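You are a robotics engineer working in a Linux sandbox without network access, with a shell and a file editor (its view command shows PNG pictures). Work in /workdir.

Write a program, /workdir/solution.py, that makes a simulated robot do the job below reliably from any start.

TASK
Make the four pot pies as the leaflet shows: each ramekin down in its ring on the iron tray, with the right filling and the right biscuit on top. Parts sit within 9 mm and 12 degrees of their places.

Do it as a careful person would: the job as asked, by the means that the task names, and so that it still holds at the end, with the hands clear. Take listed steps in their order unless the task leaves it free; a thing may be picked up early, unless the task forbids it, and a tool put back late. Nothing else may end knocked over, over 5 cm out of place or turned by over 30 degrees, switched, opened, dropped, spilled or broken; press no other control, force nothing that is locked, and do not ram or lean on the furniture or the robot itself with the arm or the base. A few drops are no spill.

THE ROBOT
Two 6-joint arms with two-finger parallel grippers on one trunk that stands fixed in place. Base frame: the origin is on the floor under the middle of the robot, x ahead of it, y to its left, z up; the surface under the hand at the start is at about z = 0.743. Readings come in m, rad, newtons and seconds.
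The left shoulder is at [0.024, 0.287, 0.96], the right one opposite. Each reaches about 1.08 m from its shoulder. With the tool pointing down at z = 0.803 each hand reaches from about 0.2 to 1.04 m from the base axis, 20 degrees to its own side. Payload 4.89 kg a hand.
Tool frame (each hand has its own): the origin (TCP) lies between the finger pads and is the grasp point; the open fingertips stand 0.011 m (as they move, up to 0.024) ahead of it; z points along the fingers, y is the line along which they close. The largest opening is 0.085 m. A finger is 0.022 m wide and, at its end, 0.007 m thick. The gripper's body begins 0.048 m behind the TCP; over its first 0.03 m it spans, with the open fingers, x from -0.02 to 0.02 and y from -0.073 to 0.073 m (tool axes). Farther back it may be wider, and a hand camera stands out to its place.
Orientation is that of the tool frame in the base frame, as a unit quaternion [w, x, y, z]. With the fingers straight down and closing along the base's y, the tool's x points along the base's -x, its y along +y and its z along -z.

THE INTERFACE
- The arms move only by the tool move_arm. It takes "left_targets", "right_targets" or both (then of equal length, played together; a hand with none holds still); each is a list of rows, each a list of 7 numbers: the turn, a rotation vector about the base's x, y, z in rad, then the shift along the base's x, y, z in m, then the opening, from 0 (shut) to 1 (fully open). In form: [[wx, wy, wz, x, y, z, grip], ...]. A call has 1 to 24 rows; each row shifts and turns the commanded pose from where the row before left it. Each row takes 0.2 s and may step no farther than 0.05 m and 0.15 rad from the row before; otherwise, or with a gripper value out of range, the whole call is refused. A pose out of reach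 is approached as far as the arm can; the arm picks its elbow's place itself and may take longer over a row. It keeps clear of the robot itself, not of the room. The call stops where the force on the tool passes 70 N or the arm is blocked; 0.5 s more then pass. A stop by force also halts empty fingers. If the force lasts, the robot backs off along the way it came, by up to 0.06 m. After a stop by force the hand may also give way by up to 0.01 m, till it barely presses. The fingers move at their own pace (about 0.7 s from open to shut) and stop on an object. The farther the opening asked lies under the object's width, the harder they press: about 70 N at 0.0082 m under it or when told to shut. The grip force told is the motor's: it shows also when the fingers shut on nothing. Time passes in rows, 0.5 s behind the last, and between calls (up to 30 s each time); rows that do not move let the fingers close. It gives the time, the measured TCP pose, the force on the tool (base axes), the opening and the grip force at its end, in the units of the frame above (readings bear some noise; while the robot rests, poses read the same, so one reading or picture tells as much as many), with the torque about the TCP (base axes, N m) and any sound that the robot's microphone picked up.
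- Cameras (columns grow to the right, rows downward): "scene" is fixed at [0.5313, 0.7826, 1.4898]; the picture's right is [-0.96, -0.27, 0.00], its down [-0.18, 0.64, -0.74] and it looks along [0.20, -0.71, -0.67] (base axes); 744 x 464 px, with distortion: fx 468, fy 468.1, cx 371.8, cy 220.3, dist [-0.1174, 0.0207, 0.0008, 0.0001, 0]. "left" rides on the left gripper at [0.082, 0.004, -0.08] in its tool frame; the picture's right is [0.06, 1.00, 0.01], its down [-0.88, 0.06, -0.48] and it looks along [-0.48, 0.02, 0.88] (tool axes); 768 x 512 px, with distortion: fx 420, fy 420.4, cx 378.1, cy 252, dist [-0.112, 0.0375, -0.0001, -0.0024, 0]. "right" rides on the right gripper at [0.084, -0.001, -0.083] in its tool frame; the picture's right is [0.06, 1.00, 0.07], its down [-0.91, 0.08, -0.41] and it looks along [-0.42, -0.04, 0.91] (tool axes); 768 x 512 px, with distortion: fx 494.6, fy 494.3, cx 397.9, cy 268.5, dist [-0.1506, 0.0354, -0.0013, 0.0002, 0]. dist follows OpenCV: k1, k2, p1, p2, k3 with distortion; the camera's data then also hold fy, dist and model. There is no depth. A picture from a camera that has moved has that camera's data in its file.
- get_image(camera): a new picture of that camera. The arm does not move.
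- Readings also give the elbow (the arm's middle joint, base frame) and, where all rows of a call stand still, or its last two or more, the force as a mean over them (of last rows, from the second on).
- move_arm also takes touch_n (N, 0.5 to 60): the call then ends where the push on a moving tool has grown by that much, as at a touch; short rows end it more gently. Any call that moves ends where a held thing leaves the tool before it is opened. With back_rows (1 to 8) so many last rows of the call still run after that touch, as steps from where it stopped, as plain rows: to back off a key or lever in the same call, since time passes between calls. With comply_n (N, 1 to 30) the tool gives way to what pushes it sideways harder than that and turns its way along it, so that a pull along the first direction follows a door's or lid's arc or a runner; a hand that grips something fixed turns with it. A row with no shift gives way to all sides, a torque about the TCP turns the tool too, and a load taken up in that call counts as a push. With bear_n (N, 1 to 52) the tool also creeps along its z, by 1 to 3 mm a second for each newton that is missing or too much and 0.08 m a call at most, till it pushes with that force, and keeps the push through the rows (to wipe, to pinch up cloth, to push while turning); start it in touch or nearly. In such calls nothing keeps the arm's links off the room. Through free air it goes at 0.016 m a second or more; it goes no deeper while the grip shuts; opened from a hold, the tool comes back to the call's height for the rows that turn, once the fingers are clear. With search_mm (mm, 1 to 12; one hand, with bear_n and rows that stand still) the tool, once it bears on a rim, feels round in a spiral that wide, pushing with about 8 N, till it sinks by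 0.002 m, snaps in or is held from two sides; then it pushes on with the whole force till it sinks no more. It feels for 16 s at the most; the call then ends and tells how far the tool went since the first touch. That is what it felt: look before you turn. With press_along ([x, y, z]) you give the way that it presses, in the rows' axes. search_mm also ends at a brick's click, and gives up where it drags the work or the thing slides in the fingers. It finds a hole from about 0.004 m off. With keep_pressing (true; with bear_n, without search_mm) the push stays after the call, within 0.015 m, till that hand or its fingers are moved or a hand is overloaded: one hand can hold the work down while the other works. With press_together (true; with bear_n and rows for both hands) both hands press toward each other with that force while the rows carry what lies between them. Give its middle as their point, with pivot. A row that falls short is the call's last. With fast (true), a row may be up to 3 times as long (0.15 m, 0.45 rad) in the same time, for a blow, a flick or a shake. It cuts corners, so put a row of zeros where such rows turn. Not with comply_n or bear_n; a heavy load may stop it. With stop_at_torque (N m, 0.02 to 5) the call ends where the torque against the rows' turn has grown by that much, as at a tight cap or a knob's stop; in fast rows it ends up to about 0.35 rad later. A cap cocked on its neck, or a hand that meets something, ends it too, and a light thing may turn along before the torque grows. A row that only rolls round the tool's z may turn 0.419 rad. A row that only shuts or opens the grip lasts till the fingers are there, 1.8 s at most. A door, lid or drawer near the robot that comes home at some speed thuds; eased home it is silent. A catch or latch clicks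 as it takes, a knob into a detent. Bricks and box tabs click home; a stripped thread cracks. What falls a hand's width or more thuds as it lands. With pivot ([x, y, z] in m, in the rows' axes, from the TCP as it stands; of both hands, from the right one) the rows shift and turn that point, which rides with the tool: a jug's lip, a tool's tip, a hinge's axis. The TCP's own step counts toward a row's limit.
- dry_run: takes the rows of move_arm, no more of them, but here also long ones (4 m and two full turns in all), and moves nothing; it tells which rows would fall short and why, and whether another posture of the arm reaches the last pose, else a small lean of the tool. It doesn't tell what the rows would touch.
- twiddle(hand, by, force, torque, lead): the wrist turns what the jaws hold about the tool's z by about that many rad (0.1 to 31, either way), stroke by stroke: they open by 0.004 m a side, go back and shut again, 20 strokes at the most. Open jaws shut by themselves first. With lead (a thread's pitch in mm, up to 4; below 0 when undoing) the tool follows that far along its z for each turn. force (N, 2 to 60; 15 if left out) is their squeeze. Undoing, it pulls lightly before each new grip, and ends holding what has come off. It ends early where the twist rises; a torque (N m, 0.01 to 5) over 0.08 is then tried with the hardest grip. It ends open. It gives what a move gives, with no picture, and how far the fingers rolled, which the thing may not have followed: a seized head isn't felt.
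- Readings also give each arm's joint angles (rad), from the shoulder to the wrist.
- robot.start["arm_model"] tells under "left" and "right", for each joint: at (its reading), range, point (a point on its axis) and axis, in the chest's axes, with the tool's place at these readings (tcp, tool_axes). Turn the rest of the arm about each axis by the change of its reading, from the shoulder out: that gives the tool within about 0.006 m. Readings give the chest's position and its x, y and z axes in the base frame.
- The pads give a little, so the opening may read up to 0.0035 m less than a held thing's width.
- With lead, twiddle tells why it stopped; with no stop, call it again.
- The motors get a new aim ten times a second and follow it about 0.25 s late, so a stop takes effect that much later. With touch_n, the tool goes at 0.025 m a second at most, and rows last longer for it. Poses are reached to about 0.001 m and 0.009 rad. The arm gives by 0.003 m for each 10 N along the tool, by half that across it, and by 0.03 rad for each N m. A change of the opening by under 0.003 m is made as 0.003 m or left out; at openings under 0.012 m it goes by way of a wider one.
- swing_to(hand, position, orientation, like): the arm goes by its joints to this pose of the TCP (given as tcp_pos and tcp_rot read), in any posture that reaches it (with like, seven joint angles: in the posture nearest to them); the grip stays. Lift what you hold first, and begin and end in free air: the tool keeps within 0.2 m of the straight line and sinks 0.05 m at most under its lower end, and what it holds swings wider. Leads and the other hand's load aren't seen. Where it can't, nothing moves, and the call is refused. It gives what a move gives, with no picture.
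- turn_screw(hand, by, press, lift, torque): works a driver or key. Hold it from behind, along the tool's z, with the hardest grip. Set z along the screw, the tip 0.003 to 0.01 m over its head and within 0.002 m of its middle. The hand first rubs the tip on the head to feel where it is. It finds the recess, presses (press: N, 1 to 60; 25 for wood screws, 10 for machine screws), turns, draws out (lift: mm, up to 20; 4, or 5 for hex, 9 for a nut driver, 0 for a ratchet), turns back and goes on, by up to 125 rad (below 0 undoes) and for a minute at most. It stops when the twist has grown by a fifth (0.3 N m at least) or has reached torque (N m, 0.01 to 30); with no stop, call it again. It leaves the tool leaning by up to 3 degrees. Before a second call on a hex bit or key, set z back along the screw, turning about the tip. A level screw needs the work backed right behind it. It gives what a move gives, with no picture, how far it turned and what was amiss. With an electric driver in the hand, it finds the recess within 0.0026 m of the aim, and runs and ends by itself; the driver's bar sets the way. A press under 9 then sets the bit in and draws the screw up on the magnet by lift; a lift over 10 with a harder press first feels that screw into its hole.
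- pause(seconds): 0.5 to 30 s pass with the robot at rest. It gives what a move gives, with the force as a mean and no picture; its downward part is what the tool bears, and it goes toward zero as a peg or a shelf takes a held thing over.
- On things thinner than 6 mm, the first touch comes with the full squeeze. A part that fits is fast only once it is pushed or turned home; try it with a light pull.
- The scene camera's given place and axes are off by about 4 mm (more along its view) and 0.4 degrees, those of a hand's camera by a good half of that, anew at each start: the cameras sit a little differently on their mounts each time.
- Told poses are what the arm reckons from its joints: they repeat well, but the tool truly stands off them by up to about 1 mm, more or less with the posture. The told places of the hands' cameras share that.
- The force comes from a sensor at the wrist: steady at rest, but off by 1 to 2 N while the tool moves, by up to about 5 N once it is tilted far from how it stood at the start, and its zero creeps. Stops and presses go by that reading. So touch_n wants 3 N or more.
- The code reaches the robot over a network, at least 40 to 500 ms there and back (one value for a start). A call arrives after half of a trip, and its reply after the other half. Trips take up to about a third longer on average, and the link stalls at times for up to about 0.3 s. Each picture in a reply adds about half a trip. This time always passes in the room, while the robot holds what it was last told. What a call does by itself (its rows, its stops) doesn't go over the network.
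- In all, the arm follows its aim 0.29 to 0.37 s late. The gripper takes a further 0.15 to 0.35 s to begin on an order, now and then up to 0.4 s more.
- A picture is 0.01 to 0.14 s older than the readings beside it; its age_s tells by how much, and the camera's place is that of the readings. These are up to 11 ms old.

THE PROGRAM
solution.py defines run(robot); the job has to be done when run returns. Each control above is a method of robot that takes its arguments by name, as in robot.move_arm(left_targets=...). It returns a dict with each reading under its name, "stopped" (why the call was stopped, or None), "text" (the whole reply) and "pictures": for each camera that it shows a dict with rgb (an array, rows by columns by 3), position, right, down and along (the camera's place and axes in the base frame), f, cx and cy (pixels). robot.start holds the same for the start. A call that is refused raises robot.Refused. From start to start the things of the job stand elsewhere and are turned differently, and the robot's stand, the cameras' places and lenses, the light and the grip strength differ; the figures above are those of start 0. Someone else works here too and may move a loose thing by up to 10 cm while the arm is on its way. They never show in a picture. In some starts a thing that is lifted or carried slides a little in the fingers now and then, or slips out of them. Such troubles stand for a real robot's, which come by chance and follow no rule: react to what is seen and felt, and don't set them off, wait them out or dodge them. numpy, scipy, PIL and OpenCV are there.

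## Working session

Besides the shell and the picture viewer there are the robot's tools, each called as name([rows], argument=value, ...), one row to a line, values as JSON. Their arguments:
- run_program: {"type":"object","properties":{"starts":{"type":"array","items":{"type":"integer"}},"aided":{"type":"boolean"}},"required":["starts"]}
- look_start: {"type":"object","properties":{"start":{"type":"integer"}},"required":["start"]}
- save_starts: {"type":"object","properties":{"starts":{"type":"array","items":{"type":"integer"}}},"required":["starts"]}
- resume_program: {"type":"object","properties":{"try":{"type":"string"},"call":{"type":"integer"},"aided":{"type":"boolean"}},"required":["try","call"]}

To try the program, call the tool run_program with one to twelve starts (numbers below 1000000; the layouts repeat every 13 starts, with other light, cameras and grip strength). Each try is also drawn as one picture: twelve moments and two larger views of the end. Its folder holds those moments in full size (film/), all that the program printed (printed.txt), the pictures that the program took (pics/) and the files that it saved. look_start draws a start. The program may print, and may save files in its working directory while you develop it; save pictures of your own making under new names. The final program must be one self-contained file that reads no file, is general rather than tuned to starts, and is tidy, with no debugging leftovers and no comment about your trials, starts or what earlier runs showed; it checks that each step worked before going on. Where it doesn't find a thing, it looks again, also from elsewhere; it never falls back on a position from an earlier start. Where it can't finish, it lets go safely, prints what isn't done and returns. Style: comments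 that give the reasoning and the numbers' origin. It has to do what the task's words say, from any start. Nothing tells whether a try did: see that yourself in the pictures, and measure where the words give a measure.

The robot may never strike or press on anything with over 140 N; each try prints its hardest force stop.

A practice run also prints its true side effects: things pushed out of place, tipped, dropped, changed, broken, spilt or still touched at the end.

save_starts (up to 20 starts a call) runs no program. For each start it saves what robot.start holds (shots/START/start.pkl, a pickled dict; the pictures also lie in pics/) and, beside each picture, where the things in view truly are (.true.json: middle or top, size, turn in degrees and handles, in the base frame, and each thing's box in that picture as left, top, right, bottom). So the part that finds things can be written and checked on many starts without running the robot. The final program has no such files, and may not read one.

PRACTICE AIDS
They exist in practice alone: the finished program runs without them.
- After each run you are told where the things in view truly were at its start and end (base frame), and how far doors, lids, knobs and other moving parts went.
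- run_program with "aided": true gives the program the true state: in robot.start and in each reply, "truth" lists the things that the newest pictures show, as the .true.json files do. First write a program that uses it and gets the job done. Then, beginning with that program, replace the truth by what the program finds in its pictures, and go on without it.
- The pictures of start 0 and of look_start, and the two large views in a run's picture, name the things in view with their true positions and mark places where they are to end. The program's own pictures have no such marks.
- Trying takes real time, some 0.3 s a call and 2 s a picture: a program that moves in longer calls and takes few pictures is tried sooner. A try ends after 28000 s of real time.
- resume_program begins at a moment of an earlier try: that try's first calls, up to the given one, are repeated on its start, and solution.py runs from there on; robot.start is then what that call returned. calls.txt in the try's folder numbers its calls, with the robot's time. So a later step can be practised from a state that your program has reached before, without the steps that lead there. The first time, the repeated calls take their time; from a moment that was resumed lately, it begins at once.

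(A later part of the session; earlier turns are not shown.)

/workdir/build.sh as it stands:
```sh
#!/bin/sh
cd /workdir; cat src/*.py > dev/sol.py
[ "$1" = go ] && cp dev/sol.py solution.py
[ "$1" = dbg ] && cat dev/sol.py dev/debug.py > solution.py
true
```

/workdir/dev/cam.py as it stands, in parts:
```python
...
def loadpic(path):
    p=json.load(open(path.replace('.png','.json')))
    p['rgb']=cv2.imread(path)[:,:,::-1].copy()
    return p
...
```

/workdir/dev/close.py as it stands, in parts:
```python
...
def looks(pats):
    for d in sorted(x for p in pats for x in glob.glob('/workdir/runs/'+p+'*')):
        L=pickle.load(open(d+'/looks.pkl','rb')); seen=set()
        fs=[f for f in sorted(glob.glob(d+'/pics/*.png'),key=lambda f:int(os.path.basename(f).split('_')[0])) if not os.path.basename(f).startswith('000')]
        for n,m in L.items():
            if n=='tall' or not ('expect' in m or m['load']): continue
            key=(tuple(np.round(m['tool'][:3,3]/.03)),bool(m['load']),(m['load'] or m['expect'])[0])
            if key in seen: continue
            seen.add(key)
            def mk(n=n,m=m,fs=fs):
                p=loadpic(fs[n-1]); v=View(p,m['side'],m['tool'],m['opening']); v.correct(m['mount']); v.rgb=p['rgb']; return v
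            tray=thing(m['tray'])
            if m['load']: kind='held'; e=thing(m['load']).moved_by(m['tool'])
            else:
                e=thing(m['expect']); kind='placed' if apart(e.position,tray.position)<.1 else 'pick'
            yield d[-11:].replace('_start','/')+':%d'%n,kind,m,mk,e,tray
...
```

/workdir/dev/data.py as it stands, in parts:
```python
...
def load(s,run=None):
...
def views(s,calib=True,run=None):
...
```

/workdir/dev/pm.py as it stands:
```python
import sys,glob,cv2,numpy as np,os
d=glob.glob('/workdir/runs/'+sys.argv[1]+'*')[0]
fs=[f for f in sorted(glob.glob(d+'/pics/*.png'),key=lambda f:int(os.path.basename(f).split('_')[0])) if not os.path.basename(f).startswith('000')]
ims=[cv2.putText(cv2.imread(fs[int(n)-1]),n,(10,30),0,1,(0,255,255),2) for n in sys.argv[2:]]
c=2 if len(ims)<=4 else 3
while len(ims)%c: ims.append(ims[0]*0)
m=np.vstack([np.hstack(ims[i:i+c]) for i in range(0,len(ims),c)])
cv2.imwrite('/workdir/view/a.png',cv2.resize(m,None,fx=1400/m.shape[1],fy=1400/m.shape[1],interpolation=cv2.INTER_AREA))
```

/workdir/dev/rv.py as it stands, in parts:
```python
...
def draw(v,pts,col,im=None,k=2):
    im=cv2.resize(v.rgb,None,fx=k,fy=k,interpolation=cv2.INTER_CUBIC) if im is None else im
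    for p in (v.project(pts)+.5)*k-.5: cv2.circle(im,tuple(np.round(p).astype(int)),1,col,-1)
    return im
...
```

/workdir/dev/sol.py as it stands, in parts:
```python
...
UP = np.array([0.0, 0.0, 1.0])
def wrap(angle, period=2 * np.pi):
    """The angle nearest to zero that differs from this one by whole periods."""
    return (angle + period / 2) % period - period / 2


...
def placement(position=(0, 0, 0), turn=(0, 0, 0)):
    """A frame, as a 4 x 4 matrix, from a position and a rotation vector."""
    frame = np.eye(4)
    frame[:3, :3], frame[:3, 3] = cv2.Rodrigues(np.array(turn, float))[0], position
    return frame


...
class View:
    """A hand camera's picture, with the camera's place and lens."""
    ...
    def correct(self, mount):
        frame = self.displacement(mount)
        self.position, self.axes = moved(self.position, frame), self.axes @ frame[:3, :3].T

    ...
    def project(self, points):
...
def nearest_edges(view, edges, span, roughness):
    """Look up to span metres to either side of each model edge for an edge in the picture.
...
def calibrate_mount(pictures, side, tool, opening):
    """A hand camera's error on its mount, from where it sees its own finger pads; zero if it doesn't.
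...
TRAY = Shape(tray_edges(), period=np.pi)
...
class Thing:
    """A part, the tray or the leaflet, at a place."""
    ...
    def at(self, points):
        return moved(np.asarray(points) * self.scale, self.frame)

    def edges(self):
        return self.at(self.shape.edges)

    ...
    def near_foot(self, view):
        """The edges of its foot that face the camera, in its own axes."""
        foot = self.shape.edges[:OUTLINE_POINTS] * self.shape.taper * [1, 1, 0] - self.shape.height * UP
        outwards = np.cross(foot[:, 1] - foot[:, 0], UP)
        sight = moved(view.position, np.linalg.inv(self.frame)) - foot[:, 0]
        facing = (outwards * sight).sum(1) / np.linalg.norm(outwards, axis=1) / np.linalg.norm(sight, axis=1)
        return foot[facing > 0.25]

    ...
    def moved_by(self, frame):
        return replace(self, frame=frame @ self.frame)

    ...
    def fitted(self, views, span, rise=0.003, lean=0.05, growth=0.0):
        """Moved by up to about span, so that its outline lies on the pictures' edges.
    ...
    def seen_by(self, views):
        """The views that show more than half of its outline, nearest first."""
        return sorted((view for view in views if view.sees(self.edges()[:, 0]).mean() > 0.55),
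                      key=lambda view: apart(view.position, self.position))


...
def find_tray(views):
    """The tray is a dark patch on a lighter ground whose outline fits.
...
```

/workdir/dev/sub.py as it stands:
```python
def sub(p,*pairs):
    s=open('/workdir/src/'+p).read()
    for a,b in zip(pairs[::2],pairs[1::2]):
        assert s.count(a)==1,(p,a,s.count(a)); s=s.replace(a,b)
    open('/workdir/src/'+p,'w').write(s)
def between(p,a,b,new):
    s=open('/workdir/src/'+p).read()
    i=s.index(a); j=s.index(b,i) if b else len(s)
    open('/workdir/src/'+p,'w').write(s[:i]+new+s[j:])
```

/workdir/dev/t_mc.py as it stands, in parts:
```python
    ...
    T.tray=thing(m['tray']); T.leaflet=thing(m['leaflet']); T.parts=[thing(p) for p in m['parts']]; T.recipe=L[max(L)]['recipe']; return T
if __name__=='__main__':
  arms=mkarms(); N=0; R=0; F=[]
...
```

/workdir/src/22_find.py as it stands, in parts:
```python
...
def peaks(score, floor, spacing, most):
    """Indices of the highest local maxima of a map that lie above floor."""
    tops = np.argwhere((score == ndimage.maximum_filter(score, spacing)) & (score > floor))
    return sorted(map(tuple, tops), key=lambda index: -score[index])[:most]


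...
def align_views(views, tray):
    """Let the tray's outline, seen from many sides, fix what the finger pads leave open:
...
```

run_program(starts=[1063,2064,3065,4066,5067,6068,7069,8070,9071,10072,11073,12074])

```text
start 1063: the program ran to its end; ended at 736 s after 327 calls; force stops 0; side effects: none; picture: runs/032_start1063/film.png
truly, at the start (base frame, m): iron pie tray middle [0.827, 0.103, 0.743], turned -68.0 degrees; white ramekin middle [0.709, 0.393, 0.753], turned -127.0 degrees; white ramekin middle [0.873, 0.385, 0.753], turned -164.0 degrees; red ramekin middle [0.643, 0.54, 0.753], turned -44.0 degrees; blue ramekin middle [0.784, 0.529, 0.753], turned 3.0 degrees; gravy filling middle [0.866, -0.113, 0.753], turned 132.0 degrees; gravy filling middle [0.981, -0.238, 0.753], turned -101.0 degrees; vegetable filling middle [0.761, -0.13, 0.753], turned 7.0 degrees; vegetable filling middle [0.836, -0.341, 0.753], turned -175.0 degrees; round biscuit middle [0.852, -0.207, 0.748], turned 4.0 degrees; round biscuit middle [0.952, -0.148, 0.748], turned -95.0 degrees; heart biscuit middle [0.704, -0.253, 0.74], turned 44.0 degrees; star biscuit middle [0.811, -0.426, 0.74], turned -130.0 degrees; pastry board middle [0.868, -0.229, 0.734], turned -90.0 degrees
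truly, at the end (base frame, m): iron pie tray middle [0.827, 0.103, 0.743], turned -68.0 degrees; white ramekin middle [0.9, 0.07, 0.758], turned -119.0 degrees; white ramekin middle [0.857, 0.177, 0.758], turned -158.0 degrees; red ramekin middle [0.754, 0.137, 0.758], turned -37.0 degrees; blue ramekin middle [0.798, 0.029, 0.758], turned 8.0 degrees; gravy filling middle [0.856, 0.176, 0.756], turned 139.0 degrees; gravy filling middle [0.901, 0.07, 0.756], turned -96.0 degrees; vegetable filling middle [0.755, 0.137, 0.756], turned 13.0 degrees; vegetable filling middle [0.799, 0.029, 0.756], turned -168.0 degrees; round biscuit middle [0.9, 0.07, 0.781], turned 10.0 degrees; round biscuit middle [0.857, 0.176, 0.781], turned -88.0 degrees; heart biscuit middle [0.751, 0.135, 0.781], turned -68.0 degrees; star biscuit middle [0.801, 0.025, 0.781], turned -141.0 degrees
Looking again, because the gravy filling isn't where it was.
The four pies are made.

start 2064: the program ran to its end; ended at 727 s after 344 calls; force stops 0; side effects: none; picture: runs/032_start2064/film.png
truly, at the start (base frame, m): iron pie tray middle [0.827, 0.103, 0.743], turned -68.0 degrees; white ramekin middle [0.709, 0.393, 0.753], turned -127.0 degrees; white ramekin middle [0.873, 0.385, 0.753], turned -164.0 degrees; red ramekin middle [0.643, 0.54, 0.753], turned -44.0 degrees; blue ramekin middle [0.784, 0.529, 0.753], turned 3.0 degrees; gravy filling middle [0.866, -0.113, 0.753], turned 132.0 degrees; gravy filling middle [0.981, -0.238, 0.753], turned -101.0 degrees; vegetable filling middle [0.761, -0.13, 0.753], turned 7.0 degrees; vegetable filling middle [0.836, -0.341, 0.753], turned -175.0 degrees; round biscuit middle [0.852, -0.207, 0.748],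 turned 4.0 degrees; round biscuit middle [0.952, -0.148, 0.748], turned -95.0 degrees; heart biscuit middle [0.704, -0.253, 0.74], turned 44.0 degrees; star biscuit middle [0.811, -0.426, 0.74], turned -130.0 degrees; pastry board middle [0.868, -0.229, 0.734], turned -90.0 degrees
truly, at the end (base frame, m): iron pie tray middle [0.827, 0.103, 0.743], turned -68.0 degrees; white ramekin middle [0.9, 0.07, 0.758], turned -117.0 degrees; white ramekin middle [0.857, 0.177, 0.758], turned -159.0 degrees; red ramekin middle [0.754, 0.137, 0.758], turned -37.0 degrees; blue ramekin middle [0.797, 0.029, 0.758], turned 10.0 degrees; gravy filling middle [0.858, 0.176, 0.756], turned 139.0 degrees; gravy filling middle [0.9, 0.071, 0.756], turned -65.0 degrees; vegetable filling middle [0.755, 0.137, 0.756], turned 12.0 degrees; vegetable filling middle [0.797, 0.029, 0.756], turned -168.0 degrees; round biscuit middle [0.9, 0.07, 0.781], turned 10.0 degrees; round biscuit middle [0.858, 0.174, 0.781], turned -88.0 degrees; heart biscuit middle [0.751, 0.136, 0.781], turned -68.0 degrees; star biscuit middle [0.799, 0.026, 0.781], turned -140.0 degrees
The four pies are made.

start 3065: the program ran to its end; ended at 744 s after 365 calls; force stops 0; side effects: none; picture: runs/032_start3065/film.png
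truly, at the start (base frame, m): iron pie tray middle [0.827, 0.103, 0.743], turned -68.0 degrees; white ramekin middle [0.709, 0.393, 0.753], turned -127.0 degrees; white ramekin middle [0.873, 0.385, 0.753], turned -164.0 degrees; red ramekin middle [0.643, 0.54, 0.753], turned -44.0 degrees; blue ramekin middle [0.784, 0.529, 0.753], turned 3.0 degrees; gravy filling middle [0.866, -0.113, 0.753], turned 132.0 degrees; gravy filling middle [0.981, -0.238, 0.753], turned -101.0 degrees; vegetable filling middle [0.761, -0.13, 0.753], turned 7.0 degrees; vegetable filling middle [0.836, -0.341, 0.753], turned -175.0 degrees; round biscuit middle [0.852, -0.207, 0.748], turned 4.0 degrees; round biscuit middle [0.952, -0.148, 0.748], turned -95.0 degrees; heart biscuit middle [0.704, -0.253, 0.74], turned 44.0 degrees; star biscuit middle [0.811, -0.426, 0.74], turned -130.0 degrees; syrup bottle middle [0.963, 0.517, 0.858], turned -4.0 degrees; pastry board middle [0.868, -0.229, 0.734], turned -90.0 degrees
truly, at the end (base frame, m): iron pie tray middle [0.827, 0.103, 0.743], turned -68.0 degrees; white ramekin middle [0.9, 0.069, 0.758], turned -120.0 degrees; white ramekin middle [0.857, 0.177, 0.758], turned -158.0 degrees; red ramekin middle [0.756, 0.137, 0.758], turned -36.0 degrees; blue ramekin middle [0.798, 0.029, 0.758], turned 9.0 degrees; gravy filling middle [0.857, 0.177, 0.756], turned 139.0 degrees; gravy filling middle [0.901, 0.069, 0.756], turned -64.0 degrees; vegetable filling middle [0.755, 0.137, 0.756], turned 12.0 degrees; vegetable filling middle [0.798, 0.028, 0.756], turned -170.0 degrees; round biscuit middle [0.9, 0.068, 0.781], turned 10.0 degrees; round biscuit middle [0.857, 0.175, 0.781], turned -88.0 degrees; heart biscuit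 middle [0.754, 0.135, 0.781], turned -68.0 degrees; star biscuit middle [0.801, 0.026, 0.781], turned -141.0 degrees
The four pies are made.

start 4066: the program ran to its end; ended at 667 s after 343 calls; force stops 0; side effects: none; picture: runs/032_start4066/film.png
truly, at the start (base frame, m): iron pie tray middle [0.827, 0.103, 0.743], turned -68.0 degrees; white ramekin middle [0.709, 0.393, 0.753], turned -127.0 degrees; white ramekin middle [0.873, 0.385, 0.753], turned -164.0 degrees; red ramekin middle [0.643, 0.54, 0.753], turned -44.0 degrees; blue ramekin middle [0.784, 0.529, 0.753], turned 3.0 degrees; gravy filling middle [0.866, -0.113, 0.753], turned 132.0 degrees; gravy filling middle [0.981, -0.238, 0.753], turned -101.0 degrees; vegetable filling middle [0.761, -0.13, 0.753], turned 7.0 degrees; vegetable filling middle [0.836, -0.341, 0.753], turned -175.0 degrees; round biscuit middle [0.852, -0.207, 0.748], turned 4.0 degrees; round biscuit middle [0.952, -0.148, 0.748], turned -95.0 degrees; heart biscuit middle [0.704, -0.253, 0.74], turned 44.0 degrees; star biscuit middle [0.811, -0.426, 0.74], turned -130.0 degrees; pastry board middle [0.868, -0.229, 0.734], turned -90.0 degrees
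truly, at the end (base frame, m): iron pie tray middle [0.827, 0.103, 0.743], turned -68.0 degrees; white ramekin middle [0.9, 0.069, 0.758], turned -119.0 degrees; white ramekin middle [0.858, 0.177, 0.758], turned -157.0 degrees; red ramekin middle [0.755, 0.138, 0.758], turned -36.0 degrees; blue ramekin middle [0.797, 0.029, 0.758], turned 10.0 degrees; gravy filling middle [0.858, 0.176, 0.756], turned 138.0 degrees; gravy filling middle [0.901, 0.067, 0.756], turned -64.0 degrees; vegetable filling middle [0.757, 0.136, 0.756], turned 13.0 degrees; vegetable filling middle [0.798, 0.029, 0.756], turned -169.0 degrees; round biscuit middle [0.9, 0.069, 0.781], turned 10.0 degrees; round biscuit middle [0.858, 0.175, 0.781], turned -88.0 degrees; heart biscuit middle [0.752, 0.136, 0.781], turned -68.0 degrees; star biscuit middle [0.8, 0.026, 0.781], turned -141.0 degrees
The four pies are made.

start 5067: the program ran to its end; ended at 666 s after 341 calls; force stops 0; side effects: none; picture: runs/032_start5067/film.png
truly, at the start (base frame, m): iron pie tray middle [0.827, 0.103, 0.743], turned -68.0 degrees; white ramekin middle [0.709, 0.393, 0.753], turned -127.0 degrees; white ramekin middle [0.873, 0.385, 0.753], turned -164.0 degrees; red ramekin middle [0.643, 0.54, 0.753], turned -44.0 degrees; blue ramekin middle [0.784, 0.529, 0.753], turned 3.0 degrees; gravy filling middle [0.866, -0.113, 0.753], turned 132.0 degrees; gravy filling middle [0.981, -0.238, 0.753], turned -101.0 degrees; vegetable filling middle [0.761, -0.13, 0.753], turned 7.0 degrees; vegetable filling middle [0.836, -0.341, 0.753], turned -175.0 degrees; round biscuit middle [0.852, -0.207, 0.748], turned 4.0 degrees; round biscuit middle [0.952, -0.148, 0.748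], turned -95.0 degrees; heart biscuit middle [0.704, -0.253, 0.74], turned 44.0 degrees; star biscuit middle [0.811, -0.426, 0.74], turned -130.0 degrees; pastry board middle [0.868, -0.229, 0.734], turned -90.0 degrees
truly, at the end (base frame, m): iron pie tray middle [0.827, 0.103, 0.743], turned -68.0 degrees; white ramekin middle [0.9, 0.07, 0.758], turned -118.0 degrees; white ramekin middle [0.857, 0.178, 0.758], turned -158.0 degrees; red ramekin middle [0.756, 0.138, 0.758], turned -35.0 degrees; blue ramekin middle [0.797, 0.029, 0.758], turned 8.0 degrees; gravy filling middle [0.858, 0.178, 0.756], turned 139.0 degrees; gravy filling middle [0.899, 0.069, 0.756], turned -64.0 degrees; vegetable filling middle [0.758, 0.139, 0.756], turned 13.0 degrees; vegetable filling middle [0.796, 0.03, 0.756], turned -168.0 degrees; round biscuit middle [0.899, 0.07, 0.781], turned 11.0 degrees; round biscuit middle [0.857, 0.178, 0.781], turned -88.0 degrees; heart biscuit middle [0.752, 0.137, 0.781], turned -69.0 degrees; star biscuit middle [0.799, 0.028, 0.781], turned -140.0 degrees
Looking again, because the white ramekin isn't where it was.
The four pies are made.

start 6068: the program ran to its end; ended at 687 s after 348 calls; force stops 0; side effects: none; picture: runs/032_start6068/film.png
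truly, at the start (base frame, m): iron pie tray middle [0.827, 0.103, 0.743], turned -68.0 degrees; white ramekin middle [0.709, 0.393, 0.753], turned -127.0 degrees; white ramekin middle [0.873, 0.385, 0.753], turned -164.0 degrees; red ramekin middle [0.643, 0.54, 0.753], turned -44.0 degrees; blue ramekin middle [0.784, 0.529, 0.753], turned 3.0 degrees; gravy filling middle [0.866, -0.113, 0.753], turned 132.0 degrees; gravy filling middle [0.981, -0.238, 0.753], turned -101.0 degrees; vegetable filling middle [0.761, -0.13, 0.753], turned 7.0 degrees; vegetable filling middle [0.836, -0.341, 0.753], turned -175.0 degrees; round biscuit middle [0.852, -0.207, 0.748], turned 4.0 degrees; round biscuit middle [0.952, -0.148, 0.748], turned -95.0 degrees; heart biscuit middle [0.704, -0.253, 0.74], turned 44.0 degrees; star biscuit middle [0.811, -0.426, 0.74], turned -130.0 degrees; pastry board middle [0.868, -0.229, 0.734], turned -90.0 degrees
truly, at the end (base frame, m): iron pie tray middle [0.827, 0.103, 0.743], turned -68.0 degrees; white ramekin middle [0.9, 0.07, 0.758], turned -118.0 degrees; white ramekin middle [0.857, 0.177, 0.758], turned -157.0 degrees; red ramekin middle [0.756, 0.137, 0.758], turned -36.0 degrees; blue ramekin middle [0.798, 0.029, 0.758], turned 10.0 degrees; gravy filling middle [0.857, 0.177, 0.756], turned 139.0 degrees; gravy filling middle [0.902, 0.071, 0.756], turned -64.0 degrees; vegetable filling middle [0.756, 0.136, 0.756], turned 13.0 degrees; vegetable filling middle [0.799, 0.028, 0.756], turned -169.0 degrees; round biscuit middle [0.901, 0.07, 0.781], turned 10.0 degrees; round biscuit middle [0.859, 0.177, 0.781], turned -88.0 degrees; heart biscuit middle [0.751, 0.135, 0.781], turned -67.0 degrees; star biscuit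 middle [0.802, 0.026, 0.781], turned -140.0 degrees
Looking again, because the fingers missed the white ramekin.
The four pies are made.

start 7069: the program ran to its end; ended at 592 s after 310 calls; force stops 0; side effects: none; picture: runs/032_start7069/film.png
truly, at the start (base frame, m): iron pie tray middle [0.827, 0.103, 0.743], turned -68.0 degrees; white ramekin middle [0.709, 0.393, 0.753], turned -127.0 degrees; white ramekin middle [0.873, 0.385, 0.753], turned -164.0 degrees; red ramekin middle [0.643, 0.54, 0.753], turned -44.0 degrees; blue ramekin middle [0.784, 0.529, 0.753], turned 3.0 degrees; gravy filling middle [0.866, -0.113, 0.753], turned 132.0 degrees; gravy filling middle [0.981, -0.238, 0.753], turned -101.0 degrees; vegetable filling middle [0.761, -0.13, 0.753], turned 7.0 degrees; vegetable filling middle [0.836, -0.341, 0.753], turned -175.0 degrees; round biscuit middle [0.852, -0.207, 0.748], turned 4.0 degrees; round biscuit middle [0.952, -0.148, 0.748], turned -95.0 degrees; heart biscuit middle [0.704, -0.253, 0.74], turned 44.0 degrees; star biscuit middle [0.811, -0.426, 0.74], turned -130.0 degrees; pastry board middle [0.868, -0.229, 0.734], turned -90.0 degrees; syrup bottle middle [0.963, 0.517, 0.858], turned -4.0 degrees
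truly, at the end (base frame, m): iron pie tray middle [0.827, 0.103, 0.743], turned -68.0 degrees; white ramekin middle [0.901, 0.071, 0.758], turned -118.0 degrees; white ramekin middle [0.857, 0.177, 0.758], turned -158.0 degrees; red ramekin middle [0.756, 0.137, 0.758], turned -35.0 degrees; blue ramekin middle [0.799, 0.029, 0.758], turned 10.0 degrees; gravy filling middle [0.857, 0.177, 0.756], turned 139.0 degrees; gravy filling middle [0.899, 0.071, 0.756], turned -64.0 degrees; vegetable filling middle [0.757, 0.137, 0.756], turned 12.0 degrees; vegetable filling middle [0.8, 0.027, 0.756], turned -169.0 degrees; round biscuit middle [0.899, 0.07, 0.781], turned 10.0 degrees; round biscuit middle [0.856, 0.174, 0.781], turned -88.0 degrees; heart biscuit middle [0.752, 0.136, 0.781], turned -68.0 degrees; star biscuit middle [0.8, 0.029, 0.781], turned -140.0 degrees
The four pies are made.

start 8070: the program ran to its end; ended at 780 s after 447 calls; force stops 0; side effects: none; picture: runs/032_start8070/film.png
truly, at the start (base frame, m): iron pie tray middle [0.827, 0.103, 0.743], turned -68.0 degrees; white ramekin middle [0.709, 0.393, 0.753], turned -127.0 degrees; white ramekin middle [0.873, 0.385, 0.753], turned -164.0 degrees; red ramekin middle [0.643, 0.54, 0.753], turned -44.0 degrees; blue ramekin middle [0.784, 0.529, 0.753], turned 3.0 degrees; gravy filling middle [0.866, -0.113, 0.753], turned 132.0 degrees; gravy filling middle [0.981, -0.238, 0.753], turned -101.0 degrees; vegetable filling middle [0.761, -0.13, 0.753], turned 7.0 degrees; vegetable filling middle [0.836, -0.341, 0.753], turned -175.0 degrees; round biscuit middle [0.852, -0.207, 0.748], turned 4.0 degrees; round biscuit middle [0.952, -0.148,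 0.748], turned -95.0 degrees; heart biscuit middle [0.704, -0.253, 0.74], turned 44.0 degrees; star biscuit middle [0.811, -0.426, 0.74], turned -130.0 degrees; syrup bottle middle [0.963, 0.517, 0.858], turned -4.0 degrees; pastry board middle [0.868, -0.229, 0.734], turned -90.0 degrees
truly, at the end (base frame, m): iron pie tray middle [0.827, 0.103, 0.743], turned -68.0 degrees; white ramekin middle [0.899, 0.07, 0.758], turned -136.0 degrees; white ramekin middle [0.857, 0.178, 0.758], turned -159.0 degrees; red ramekin middle [0.756, 0.138, 0.758], turned -38.0 degrees; blue ramekin middle [0.797, 0.029, 0.758], turned 9.0 degrees; gravy filling middle [0.858, 0.176, 0.756], turned 138.0 degrees; gravy filling middle [0.901, 0.071, 0.756], turned -63.0 degrees; vegetable filling middle [0.756, 0.138, 0.756], turned 12.0 degrees; vegetable filling middle [0.797, 0.029, 0.756], turned -170.0 degrees; round biscuit middle [0.898, 0.069, 0.781], turned 10.0 degrees; round biscuit middle [0.856, 0.177, 0.781], turned -88.0 degrees; heart biscuit middle [0.752, 0.136, 0.781], turned -70.0 degrees; star biscuit middle [0.8, 0.027, 0.781], turned -141.0 degrees
Looking again, because the white ramekin isn't where it was.
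The four pies are made.

start 9071: the program ran to its end; ended at 960 s after 462 calls; force stops 0; side effects: none; picture: runs/032_start9071/film.png
truly, at the start (base frame, m): iron pie tray middle [0.827, 0.103, 0.743], turned -68.0 degrees; white ramekin middle [0.709, 0.393, 0.753], turned -127.0 degrees; white ramekin middle [0.873, 0.385, 0.753], turned -164.0 degrees; red ramekin middle [0.643, 0.54, 0.753], turned -44.0 degrees; blue ramekin middle [0.784, 0.529, 0.753], turned 3.0 degrees; gravy filling middle [0.866, -0.113, 0.753], turned 132.0 degrees; gravy filling middle [0.981, -0.238, 0.753], turned -101.0 degrees; vegetable filling middle [0.761, -0.13, 0.753], turned 7.0 degrees; vegetable filling middle [0.836, -0.341, 0.753], turned -175.0 degrees; round biscuit middle [0.852, -0.207, 0.748], turned 4.0 degrees; round biscuit middle [0.952, -0.148, 0.748], turned -95.0 degrees; heart biscuit middle [0.704, -0.253, 0.74], turned 44.0 degrees; star biscuit middle [0.811, -0.426, 0.74], turned -130.0 degrees; pastry board middle [0.868, -0.229, 0.734], turned -90.0 degrees
truly, at the end (base frame, m): iron pie tray middle [0.828, 0.103, 0.743], turned -68.0 degrees; white ramekin middle [0.899, 0.068, 0.758], turned -122.0 degrees; white ramekin middle [0.856, 0.179, 0.758], turned -153.0 degrees; red ramekin middle [0.755, 0.137, 0.758], turned -36.0 degrees; blue ramekin middle [0.799, 0.027, 0.758], turned 7.0 degrees; gravy filling middle [0.854, 0.18, 0.756], turned 139.0 degrees; gravy filling middle [0.9, 0.068, 0.756], turned -64.0 degrees; vegetable filling middle [0.754, 0.136, 0.756], turned 13.0 degrees; vegetable filling middle [0.798, 0.028, 0.756], turned -167.0 degrees; round biscuit middle [0.898, 0.068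, 0.781], turned 55.0 degrees; round biscuit middle [0.854, 0.179, 0.781], turned -43.0 degrees; heart biscuit middle [0.75, 0.135, 0.781], turned -69.0 degrees; star biscuit middle [0.801, 0.026, 0.781], turned -141.0 degrees
Looking again, because the white ramekin isn't where it was.
Looking again, because the white ramekin isn't where it was.
Looking again, because the white ramekin isn't in the fingers as it was gripped.
Looking again, because the white ramekin isn't where it was.
Looking again, because the white ramekin doesn't sit in its place yet.
Looking again, because the white ramekin isn't where it was.
Looking again, because the white ramekin isn't where it was.
Looking again, because the white ramekin isn't where it was.
Looking again, because the vegetable filling isn't where it was.
Looking again, because the right arm stopped on its way: stopped in row 11 (right hand): the held thing left the tool; the commanded pose is now the measured one.
The four pies are made.

start 10072: the program ran to its end; ended at 683 s after 358 calls; force stops 0; side effects: none; picture: runs/032_start10072/film.png
truly, at the start (base frame, m): iron pie tray middle [0.827, 0.103, 0.743], turned -68.0 degrees; white ramekin middle [0.709, 0.393, 0.753], turned -127.0 degrees; white ramekin middle [0.873, 0.385, 0.753], turned -164.0 degrees; red ramekin middle [0.643, 0.54, 0.753], turned -44.0 degrees; blue ramekin middle [0.784, 0.529, 0.753], turned 3.0 degrees; gravy filling middle [0.866, -0.113, 0.753], turned 132.0 degrees; gravy filling middle [0.981, -0.238, 0.753], turned -101.0 degrees; vegetable filling middle [0.761, -0.13, 0.753], turned 7.0 degrees; vegetable filling middle [0.836, -0.341, 0.753], turned -175.0 degrees; round biscuit middle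 [0.852, -0.207, 0.748], turned 4.0 degrees; round biscuit middle [0.952, -0.148, 0.748], turned -95.0 degrees; heart biscuit middle [0.704, -0.253, 0.74], turned 44.0 degrees; star biscuit middle [0.811, -0.426, 0.74], turned -130.0 degrees; pastry board middle [0.868, -0.229, 0.734], turned -90.0 degrees; syrup bottle middle [0.963, 0.517, 0.858], turned -4.0 degrees
truly, at the end (base frame, m): iron pie tray middle [0.827, 0.103, 0.743], turned -68.0 degrees; white ramekin middle [0.9, 0.07, 0.758], turned -119.0 degrees; white ramekin middle [0.857, 0.177, 0.758], turned -158.0 degrees; red ramekin middle [0.755, 0.137, 0.758], turned -35.0 degrees; blue ramekin middle [0.797, 0.029, 0.758], turned 10.0 degrees; gravy filling middle [0.857, 0.176, 0.756], turned 139.0 degrees; gravy filling middle [0.898, 0.07, 0.756], turned -64.0 degrees; vegetable filling middle [0.754, 0.137, 0.756], turned 12.0 degrees; vegetable filling middle [0.797, 0.029, 0.756], turned -169.0 degrees; round biscuit middle [0.898, 0.071, 0.781], turned 9.0 degrees; round biscuit middle [0.856, 0.176, 0.781], turned -88.0 degrees; heart biscuit middle [0.75, 0.135, 0.781], turned -68.0 degrees; star biscuit middle [0.799, 0.028, 0.781], turned -141.0 degrees
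The four pies are made.

start 11073: the program ran to its end; ended at 653 s after 315 calls; force stops 0; side effects: none; picture: runs/032_start11073/film.png
truly, at the start (base frame, m): iron pie tray middle [0.827, 0.103, 0.743], turned -68.0 degrees; white ramekin middle [0.709, 0.393, 0.753], turned -127.0 degrees; white ramekin middle [0.873, 0.385, 0.753], turned -164.0 degrees; red ramekin middle [0.643, 0.54, 0.753], turned -44.0 degrees; blue ramekin middle [0.784, 0.529, 0.753], turned 3.0 degrees; gravy filling middle [0.866, -0.113, 0.753], turned 132.0 degrees; gravy filling middle [0.981, -0.238, 0.753], turned -101.0 degrees; vegetable filling middle [0.761, -0.13, 0.753], turned 7.0 degrees; vegetable filling middle [0.836, -0.341, 0.753], turned -175.0 degrees; round biscuit middle [0.852, -0.207, 0.748], turned 4.0 degrees; round biscuit middle [0.952, -0.148, 0.748], turned -95.0 degrees; heart biscuit middle [0.704, -0.253, 0.74], turned 44.0 degrees; star biscuit middle [0.811, -0.426, 0.74], turned -130.0 degrees; pastry board middle [0.868, -0.229, 0.734], turned -90.0 degrees
truly, at the end (base frame, m): iron pie tray middle [0.827, 0.103, 0.743], turned -68.0 degrees; white ramekin middle [0.9, 0.07, 0.758], turned -118.0 degrees; white ramekin middle [0.857, 0.177, 0.758], turned -159.0 degrees; red ramekin middle [0.755, 0.138, 0.758], turned -35.0 degrees; blue ramekin middle [0.797, 0.029, 0.758], turned 10.0 degrees; gravy filling middle [0.858, 0.177, 0.756], turned 138.0 degrees; gravy filling middle [0.899, 0.072, 0.756], turned -64.0 degrees; vegetable filling middle [0.756, 0.138, 0.756], turned 12.0 degrees; vegetable filling middle [0.792, 0.032, 0.756], turned -170.0 degrees; round biscuit middle [0.9, 0.07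, 0.781], turned 10.0 degrees; round biscuit middle [0.857, 0.175, 0.781], turned -88.0 degrees; heart biscuit middle [0.753, 0.137, 0.781], turned -67.0 degrees; star biscuit middle [0.8, 0.026, 0.781], turned -141.0 degrees
The four pies are made.

start 12074: the program ran to its end; ended at 572 s after 300 calls; force stops 0; side effects: none; picture: runs/032_start12074/film.png
truly, at the start (base frame, m): iron pie tray middle [0.827, 0.103, 0.743], turned -68.0 degrees; white ramekin middle [0.709, 0.393, 0.753], turned -127.0 degrees; white ramekin middle [0.873, 0.385, 0.753], turned -164.0 degrees; red ramekin middle [0.643, 0.54, 0.753], turned -44.0 degrees; blue ramekin middle [0.784, 0.53, 0.753], turned 3.0 degrees; gravy filling middle [0.866, -0.112, 0.753], turned 132.0 degrees; gravy filling middle [0.981, -0.237, 0.753], turned -101.0 degrees; vegetable filling middle [0.761, -0.13, 0.753], turned 7.0 degrees; vegetable filling middle [0.836, -0.34, 0.753], turned -175.0 degrees; round biscuit middle [0.852, -0.207, 0.748], turned 4.0 degrees; round biscuit middle [0.953, -0.148, 0.748], turned -95.0 degrees; heart biscuit middle [0.704, -0.253, 0.74], turned 44.0 degrees; star biscuit middle [0.811, -0.425, 0.74], turned -130.0 degrees; pastry board middle [0.868, -0.229, 0.734], turned -90.0 degrees
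truly, at the end (base frame, m): iron pie tray middle [0.827, 0.103, 0.743], turned -68.0 degrees; white ramekin middle [0.9, 0.07, 0.758], turned -120.0 degrees; white ramekin middle [0.857, 0.178, 0.758], turned -157.0 degrees; red ramekin middle [0.756, 0.138, 0.758], turned -35.0 degrees; blue ramekin middle [0.796, 0.029, 0.758], turned 7.0 degrees; gravy filling middle [0.856, 0.177, 0.756], turned 139.0 degrees; gravy filling middle [0.899, 0.07, 0.756], turned -65.0 degrees; vegetable filling middle [0.755, 0.138, 0.756], turned 14.0 degrees; vegetable filling middle [0.795, 0.028, 0.756], turned -168.0 degrees; round biscuit middle [0.899, 0.07, 0.781], turned 10.0 degrees; round biscuit middle [0.856, 0.176, 0.781], turned -88.0 degrees; heart biscuit middle [0.752, 0.135, 0.781], turned -68.0 degrees; star biscuit middle [0.799, 0.027, 0.781], turned -140.0 degrees
The four pies are made.
```

```bash
cd /workdir/dev; python pm.py 032_start9071 31 36 41 42; python - <<'E'
import cv2
im=cv2.imread('/workdir/view/a.png'); cv2.imwrite('/workdir/view/a.png',cv2.resize(im,None,fx=.85,fy=.85,interpolation=cv2.INTER_AREA))
E
cd ..; ./build.sh dbg; echo "_S['rec'] = -3" >> solution.py
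```

```text
(no output)
```

View /workdir/view/a.png

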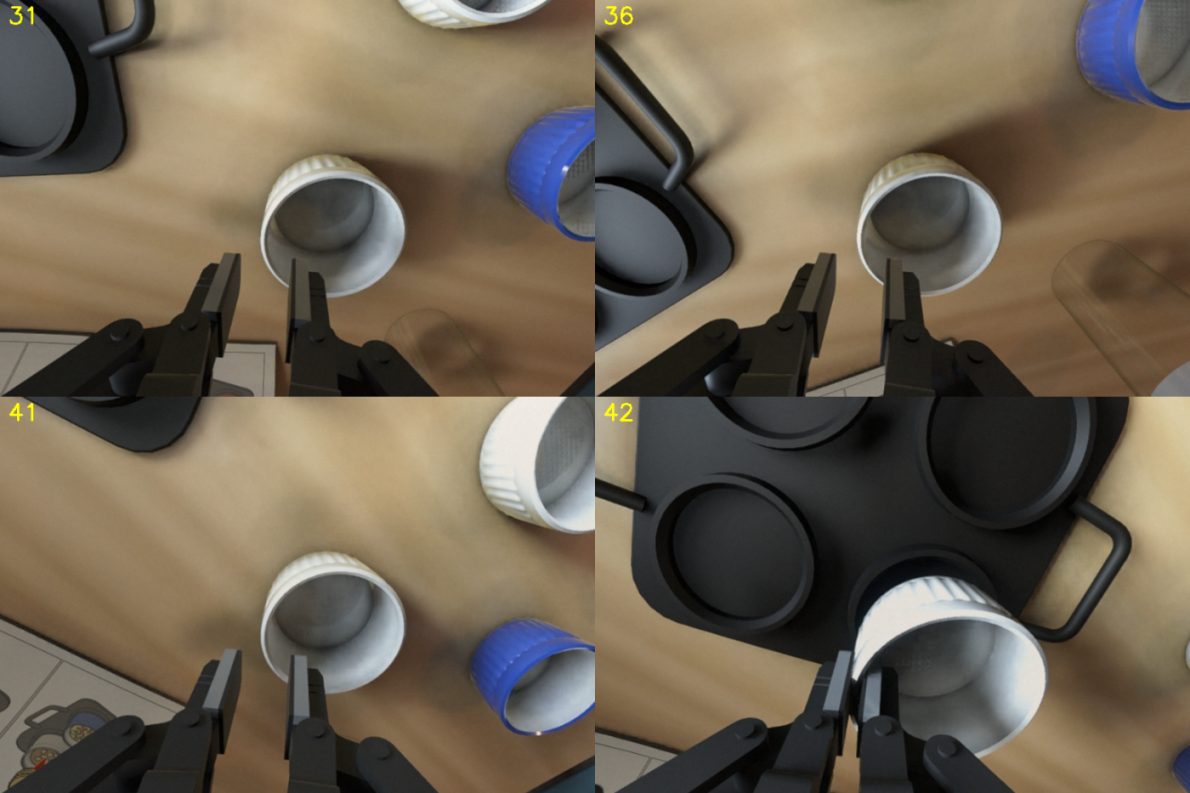

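run_program(starts=[9071], aided=true)

```text
start 9071: the program ran to its end; ended at 342 s after 165 calls; force stops 0; side effects: none; picture: runs/033_start9071/film.png
truly, at the start (base frame, m): iron pie tray middle [0.827, 0.103, 0.743], turned -68.0 degrees; white ramekin middle [0.709, 0.393, 0.753], turned -127.0 degrees; white ramekin middle [0.873, 0.385, 0.753], turned -164.0 degrees; red ramekin middle [0.643, 0.54, 0.753], turned -44.0 degrees; blue ramekin middle [0.784, 0.529, 0.753], turned 3.0 degrees; gravy filling middle [0.866, -0.113, 0.753], turned 132.0 degrees; gravy filling middle [0.981, -0.238, 0.753], turned -101.0 degrees; vegetable filling middle [0.761, -0.13, 0.753], turned 7.0 degrees; vegetable filling middle [0.836, -0.341, 0.753], turned -175.0 degrees; round biscuit middle [0.852, -0.207, 0.748], turned 4.0 degrees; round biscuit middle [0.952, -0.148, 0.748], turned -95.0 degrees; heart biscuit middle [0.704, -0.253, 0.74], turned 44.0 degrees; star biscuit middle [0.811, -0.426, 0.74], turned -130.0 degrees; pastry board middle [0.868, -0.229, 0.734], turned -90.0 degrees
truly, at the end (base frame, m): iron pie tray middle [0.827, 0.103, 0.743], turned -68.0 degrees; white ramekin middle [0.709, 0.393, 0.753], turned -127.0 degrees; white ramekin middle [0.856, 0.178, 0.758], turned -156.0 degrees; red ramekin middle [0.643, 0.54, 0.753], turned -44.0 degrees; blue ramekin middle [0.784, 0.529, 0.753], turned 3.0 degrees; gravy filling middle [0.866, -0.113, 0.753], turned 132.0 degrees; gravy filling middle [0.981, -0.238, 0.753], turned -101.0 degrees; vegetable filling middle [0.761, -0.13, 0.753], turned 7.0 degrees; vegetable filling middle [0.836, -0.341, 0.753], turned -175.0 degrees; round biscuit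 middle [0.852, -0.207, 0.748], turned 4.0 degrees; round biscuit middle [0.952, -0.148, 0.748], turned -95.0 degrees; heart biscuit middle [0.704, -0.253, 0.74], turned 44.0 degrees; star biscuit middle [0.811, -0.426, 0.74], turned -130.0 degrees
```

```bash
cd /workdir/dev; grep -E "conf|load|survey" ../runs/033_start9071/printed.txt | cut -c1-170; cat > x7.py <<'E'
from close import *
ims=[]
for tag,kind,m,mk,e,tray in looks(['033']):
    v=mk(); q=max((e.moved_by(placement(s)).fitted([v],.003) for s in itertools.product((0,-.003,.003),(0,-.003,.003),[0])),key=lambda p:p.support)
    E=q.edges(); px,nr,iv,fo=nearest_edges(v,E,.001,.0005); miss=((v.project(E[:,0])-px)*nr).sum(1); ok=fo&(np.abs(miss)<1.5)
    F=q.at(q.near_foot(v)); f=nearest_edges(v,F,.001,.0005)
    print(tag,kind,'sup %.2f outer %.2f inner %.2f found %.2f foot %.2f n%d'%(q.support,ok[:70].sum()/iv[:70].sum(),ok[70:].sum()/iv[70:].sum(),fo.sum()/iv.sum(),f[3].sum()/max(1,f[2].sum()),f[2].sum()))
    im=draw(v,E[ok,0],(0,200,0)); im=draw(v,E[iv&~ok,0],(255,0,0),im); c=(v.project(q.position)*2).astype(int)
    ims.append(cv2.resize(cv2.getRectSubPix(im,(520,520),tuple(map(float,c))),(400,400),interpolation=cv2.INTER_AREA))
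cv2.imwrite('/workdir/view/a.png',np.hstack(ims[:3])[...,::-1])
E
python x7.py; cat t_neg.py
```

```text
survey the tray (array([826.7, 103.1, 728.7]), np.float64(-68.3), np.float64(1.101)) 12 [array([0.7, 2.1, 0.5]), array([-0.1, -1.3,  1.3])]
   conf 31 [0.5 0.1 0.3] yaw -0.0 sl 0.9 sup 0.87 
   load pic 32 [0. 0. 0.] yaw 0.0 sl 0.5 sup 0.87 F 77.6 w 5.9
   conf 33 None ('[-0.3 -0.2  1.1] yaw 0.0 sl 1.2 sup 0.79', 'white ramekin')
   conf 38 None ('[ 1.5 -1.1 -3.5] yaw 0.0 sl 3.4 sup 0.77', 'white ramekin')
survey a white ramekin (array([832.7,  87.7, 729.3]), np.float64(21.7), np.float64(1.024)) 10 [array([1.1, 2.1, 0.2]), array([ 0.2, -1.7,  1.9])]
3/9071:31 pick sup 0.87 outer 0.93 inner 0.82 found 0.96 foot 1.00 n11
3/9071:32 held sup 0.88 outer 0.81 inner 0.94 found 0.92 foot 0.56 n16
3/9071:33 placed sup 0.80 outer 0.92 inner 0.70 found 0.94 foot 0.33 n12
3/9071:38 pick sup 0.82 outer 0.80 inner 0.85 found 0.95 foot 1.00 n7
from close import *
import sys
rng=np.random.default_rng(0); E={}
def add(k,*x): E.setdefault(k,[]).append(x)
def off(lo,hi): return placement(heading(rng.uniform(0,7))*rng.uniform(lo,hi))
for tag,kind,m,mk,e,tray in looks(sys.argv[1:]):
    q=nearest_true(m,e)
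    if not q: continue
    v=mk(); nm=e.name.split()[-1] if 'ramekin' in e.name else e.name.split()[0]
    if kind!='held':
        for _ in range(4):
            g=e.moved_by(off(.015,.06)); p=g.fitted([v],.006)
            if apart(p.position,q.position)>.005: add('neg '+kind+' '+nm,v.sees(p.edges()[:,0]).sum(),p.support)
    else:
        v.hide(e.hull())
        if e.shape is RAMEKIN:
            for p in m['parts']: v.hide(thing(p).hull())
            b=tray
        else: b=min((thing(p) for p in m['parts'] if 'ramekin' in p[0]),key=lambda p:apart(p.position,e.position))
        k='tray' if b is tray else 'rim'
        add('pos '+k,v.sees(b.edges()[:,0]).sum(),b.fitted([v],.003,rise=0,lean=0).support)
        for _ in range(6):
            g=b.moved_by(off(.012,.06)); add('neg '+k,v.sees(g.edges()[:,0]).sum(),g.fitted([v],.003,rise=0,lean=0).support)
for k in sorted(E):
    a=np.array(E[k]); print(f'{k:22}',len(a),'n',np.percentile(a[:,0],[0,10,50]),'sup',np.percentile(a[a[:,0]>=30,1],[0,10,50,90,100]))
print(np.array(sorted(E['pos tray']))[:12].T)
```

View /workdir/view/a.png

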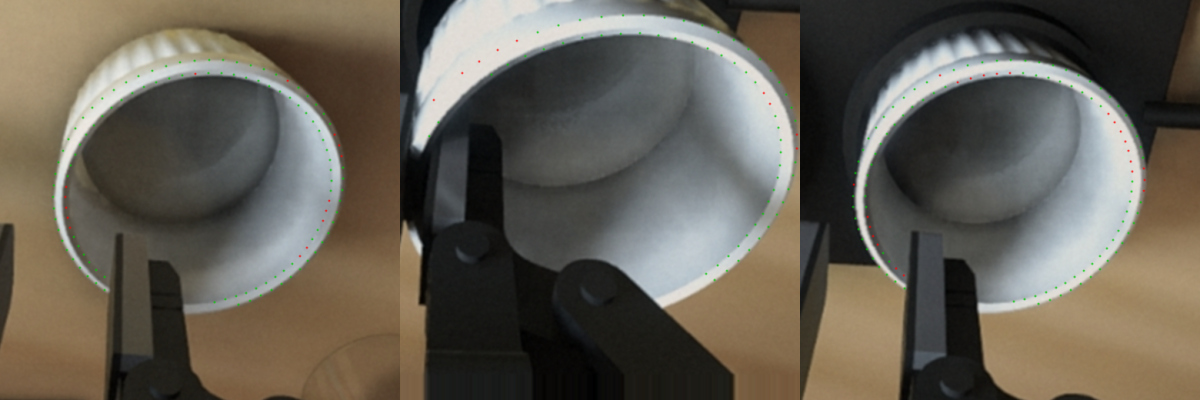

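```bash
cd /workdir/dev; grep -E "around|Not" ../runs/033_start9071/printed.txt | cut -c1-200; cat > x8.py <<'E'
from close import *
import sol,sys
def sviews(d,first):
    L=pickle.load(open(d+'/looks.pkl','rb'))
    fs=[f for f in sorted(glob.glob(d+'/pics/*.png'),key=lambda f:int(os.path.basename(f).split('_')[0])) if not os.path.basename(f).startswith('000')]
    P=[loadpic(f) for f in fs[first-1:first+27]]; V=[View(p,L[n+first]['side'],L[n+first]['tool'],L[n+first]['opening']) for n,p in enumerate(P)]
    c='/tmp/mo_%s_%d'%(os.path.basename(d),first)
    if not os.path.exists(c): pickle.dump({V[i].side:calibrate_mount(P[i:i+14],V[i].side,V[i].tool,L[i+first]['opening']) for i in (0,14)},open(c,'wb'))
    mo=pickle.load(open(c,'rb'))
    for v,p in zip(V,P): v.correct(mo[v.side]); v.rgb=p['rgb']
    return V,L
if __name__=='__main__':
  for first in (1,43):
    V,L=sviews('/workdir/runs/033_start9071',first); out=[]
    f0=Thing.fitted; a0=sol.align_views
    def fit(self,views,span,**k):
        r=f0(self,views,span,**k)
        if span==.005 and r.support>.5: out.append('%d:%.0f/%.2f/%.2f'%(V.index(views[0]),np.degrees(r.yaw),r.scale,r.support))
        return r
    def al(v,t): r=a0(v,t); out.append('=>%.2f'%r[0].support); return r
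    Thing.fitted=fit; sol.align_views=al; find_tray(V); Thing.fitted=f0; sol.align_views=a0; print(first,' '.join(out))
E
python x8.py
```

```text
around 37 [869.4 141.6] 12 []
around 42 [674.  372.8] 11 [('blue ramekin', array([783.2, 529.9, 773.7]), 1), ('red ramekin', array([641.8, 538.7, 775.9]), 1)]
Not finished, because a white ramekin can't be found. Not in place: white ramekin, white ramekin, red ramekin, blue ramekin, gravy filling, gravy filling, vegetable filling, vegetable filling, round b
1 12:22/0.99/0.70 12:22/0.99/0.70 12:112/1.07/0.89 =>0.92 12:112/1.07/0.89 =>0.92
43 13:21/1.00/0.72 =>0.73 13:21/1.00/0.72 =>0.72 13:112/1.00/0.67 22:4/0.98/0.67 22:94/0.96/0.73 =>0.60
```

```bash
cd /workdir; ./build.sh go; cd dev; python - <<'E'
from sub import *
between('22_find.py','    guesses = []\n    for index, yaw in',None,'''    guesses = []
    # Several sizes too, or the outline may settle on the rings instead of the plate's edge.
    for index, yaw, scale in itertools.product(peaks(darker, 0.05, 20, 4), np.radians(np.arange(0, 180, 18)),
                                               (0.98, 1.08, 1.18)):
        tray = Thing(TRAY, scale, placement(grid[index], yaw * UP))
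        if nearest := tray.seen_by(views)[:1]:  # one view only, since they don't agree closely yet
            for span in (0.035, 0.005):
                tray = tray.fitted(nearest, span, rise=0, lean=0, growth=0.05)
            guesses += [tray] if tray.seen_by(views) else []
    # The plate is nearly square, so it takes all the views to tell it from one a quarter turn off.
    # They bear out 0.85 or more of the right one's outline, and about 0.7 of the other's.
    aligned = [align_views(views, tray) for tray in sorted(guesses, key=lambda tray: -tray.support)[:8]]
    return max((found for found in aligned if found[0].support > 0.77), key=lambda found: found[0].support,
               default=None)
''')
E
../build.sh; cat > t_tray3.py <<'E'
from x8 import *
import time
out=[]
for d in sorted(x for p in sys.argv[1:] for x in glob.glob('/workdir/runs/'+p+'*')):
    L=pickle.load(open(d+'/looks.pkl','rb')); L.pop('tall'); ty=[t['yaw'] for m in L.values() for t in m['truth'] or [] if 'tray' in t['name']][0]
    for first in [n for n,m in L.items() if m['side']=='left' and np.abs(m['tool'][:3,3]-[.72,.02,1.17]).max()<.04 and n+27 in L]:
        V,_=sviews(d,first); A=[]; a0=sol.align_views
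        def al(v,t): r=a0(v,t); A.append((abs(wrap(r[0].yaw-np.radians(ty),np.pi))<.1,r[0].support)); return r
        sol.align_views=al; t0=time.time(); r=find_tray(V); sol.align_views=a0
        out.append((d.split('start')[1]+':%d'%first,sum(o and s>.8 for o,s in A),max([s for o,s in A if o],default=0),max([s for o,s in A if not o],default=0),time.time()-t0))
a=np.array([o[1:] for o in out]); print(len(out),'right guesses min',[(o[0],int(o[1])) for o in sorted(out,key=lambda o:o[1])[:4]],'right sup',np.sort(a[:,1])[:4],'wrong sup',np.sort(a[:,2])[-4:],'time',a[:,3].max().round(1))
E
(timeout 560 python t_tray3.py 033 030 029 019 & timeout 560 python t_tray3.py 020 021 017; wait)
```

```text
Traceback (most recent call last):
  File "/workdir/dev/t_tray3.py", line 11, in <module>
    a=np.array([o[1:] for o in out]); print(len(out),'right guesses min',[(o[0],int(o[1])) for o in sorted(out,key=lambda o:o[1])[:4]],'right sup',np.sort(a[:,1])[:4],'wrong sup',np.sort(a[:,2])[-4:],'time',a[:,3].max().round(1))
                                                                                                                                                           ~^^^^^
IndexError: too many indices for array: array is 1-dimensional, but 2 were indexed
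Traceback (most recent call last):
  File "/workdir/dev/t_tray3.py", line 11, in <module>
    a=np.array([o[1:] for o in out]); print(len(out),'right guesses min',[(o[0],int(o[1])) for o in sorted(out,key=lambda o:o[1])[:4]],'right sup',np.sort(a[:,1])[:4],'wrong sup',np.sort(a[:,2])[-4:],'time',a[:,3].max().round(1))
                                                                                                                                                           ~^^^^^
IndexError: too many indices for array: array is 1-dimensional, but 2 were indexed
```

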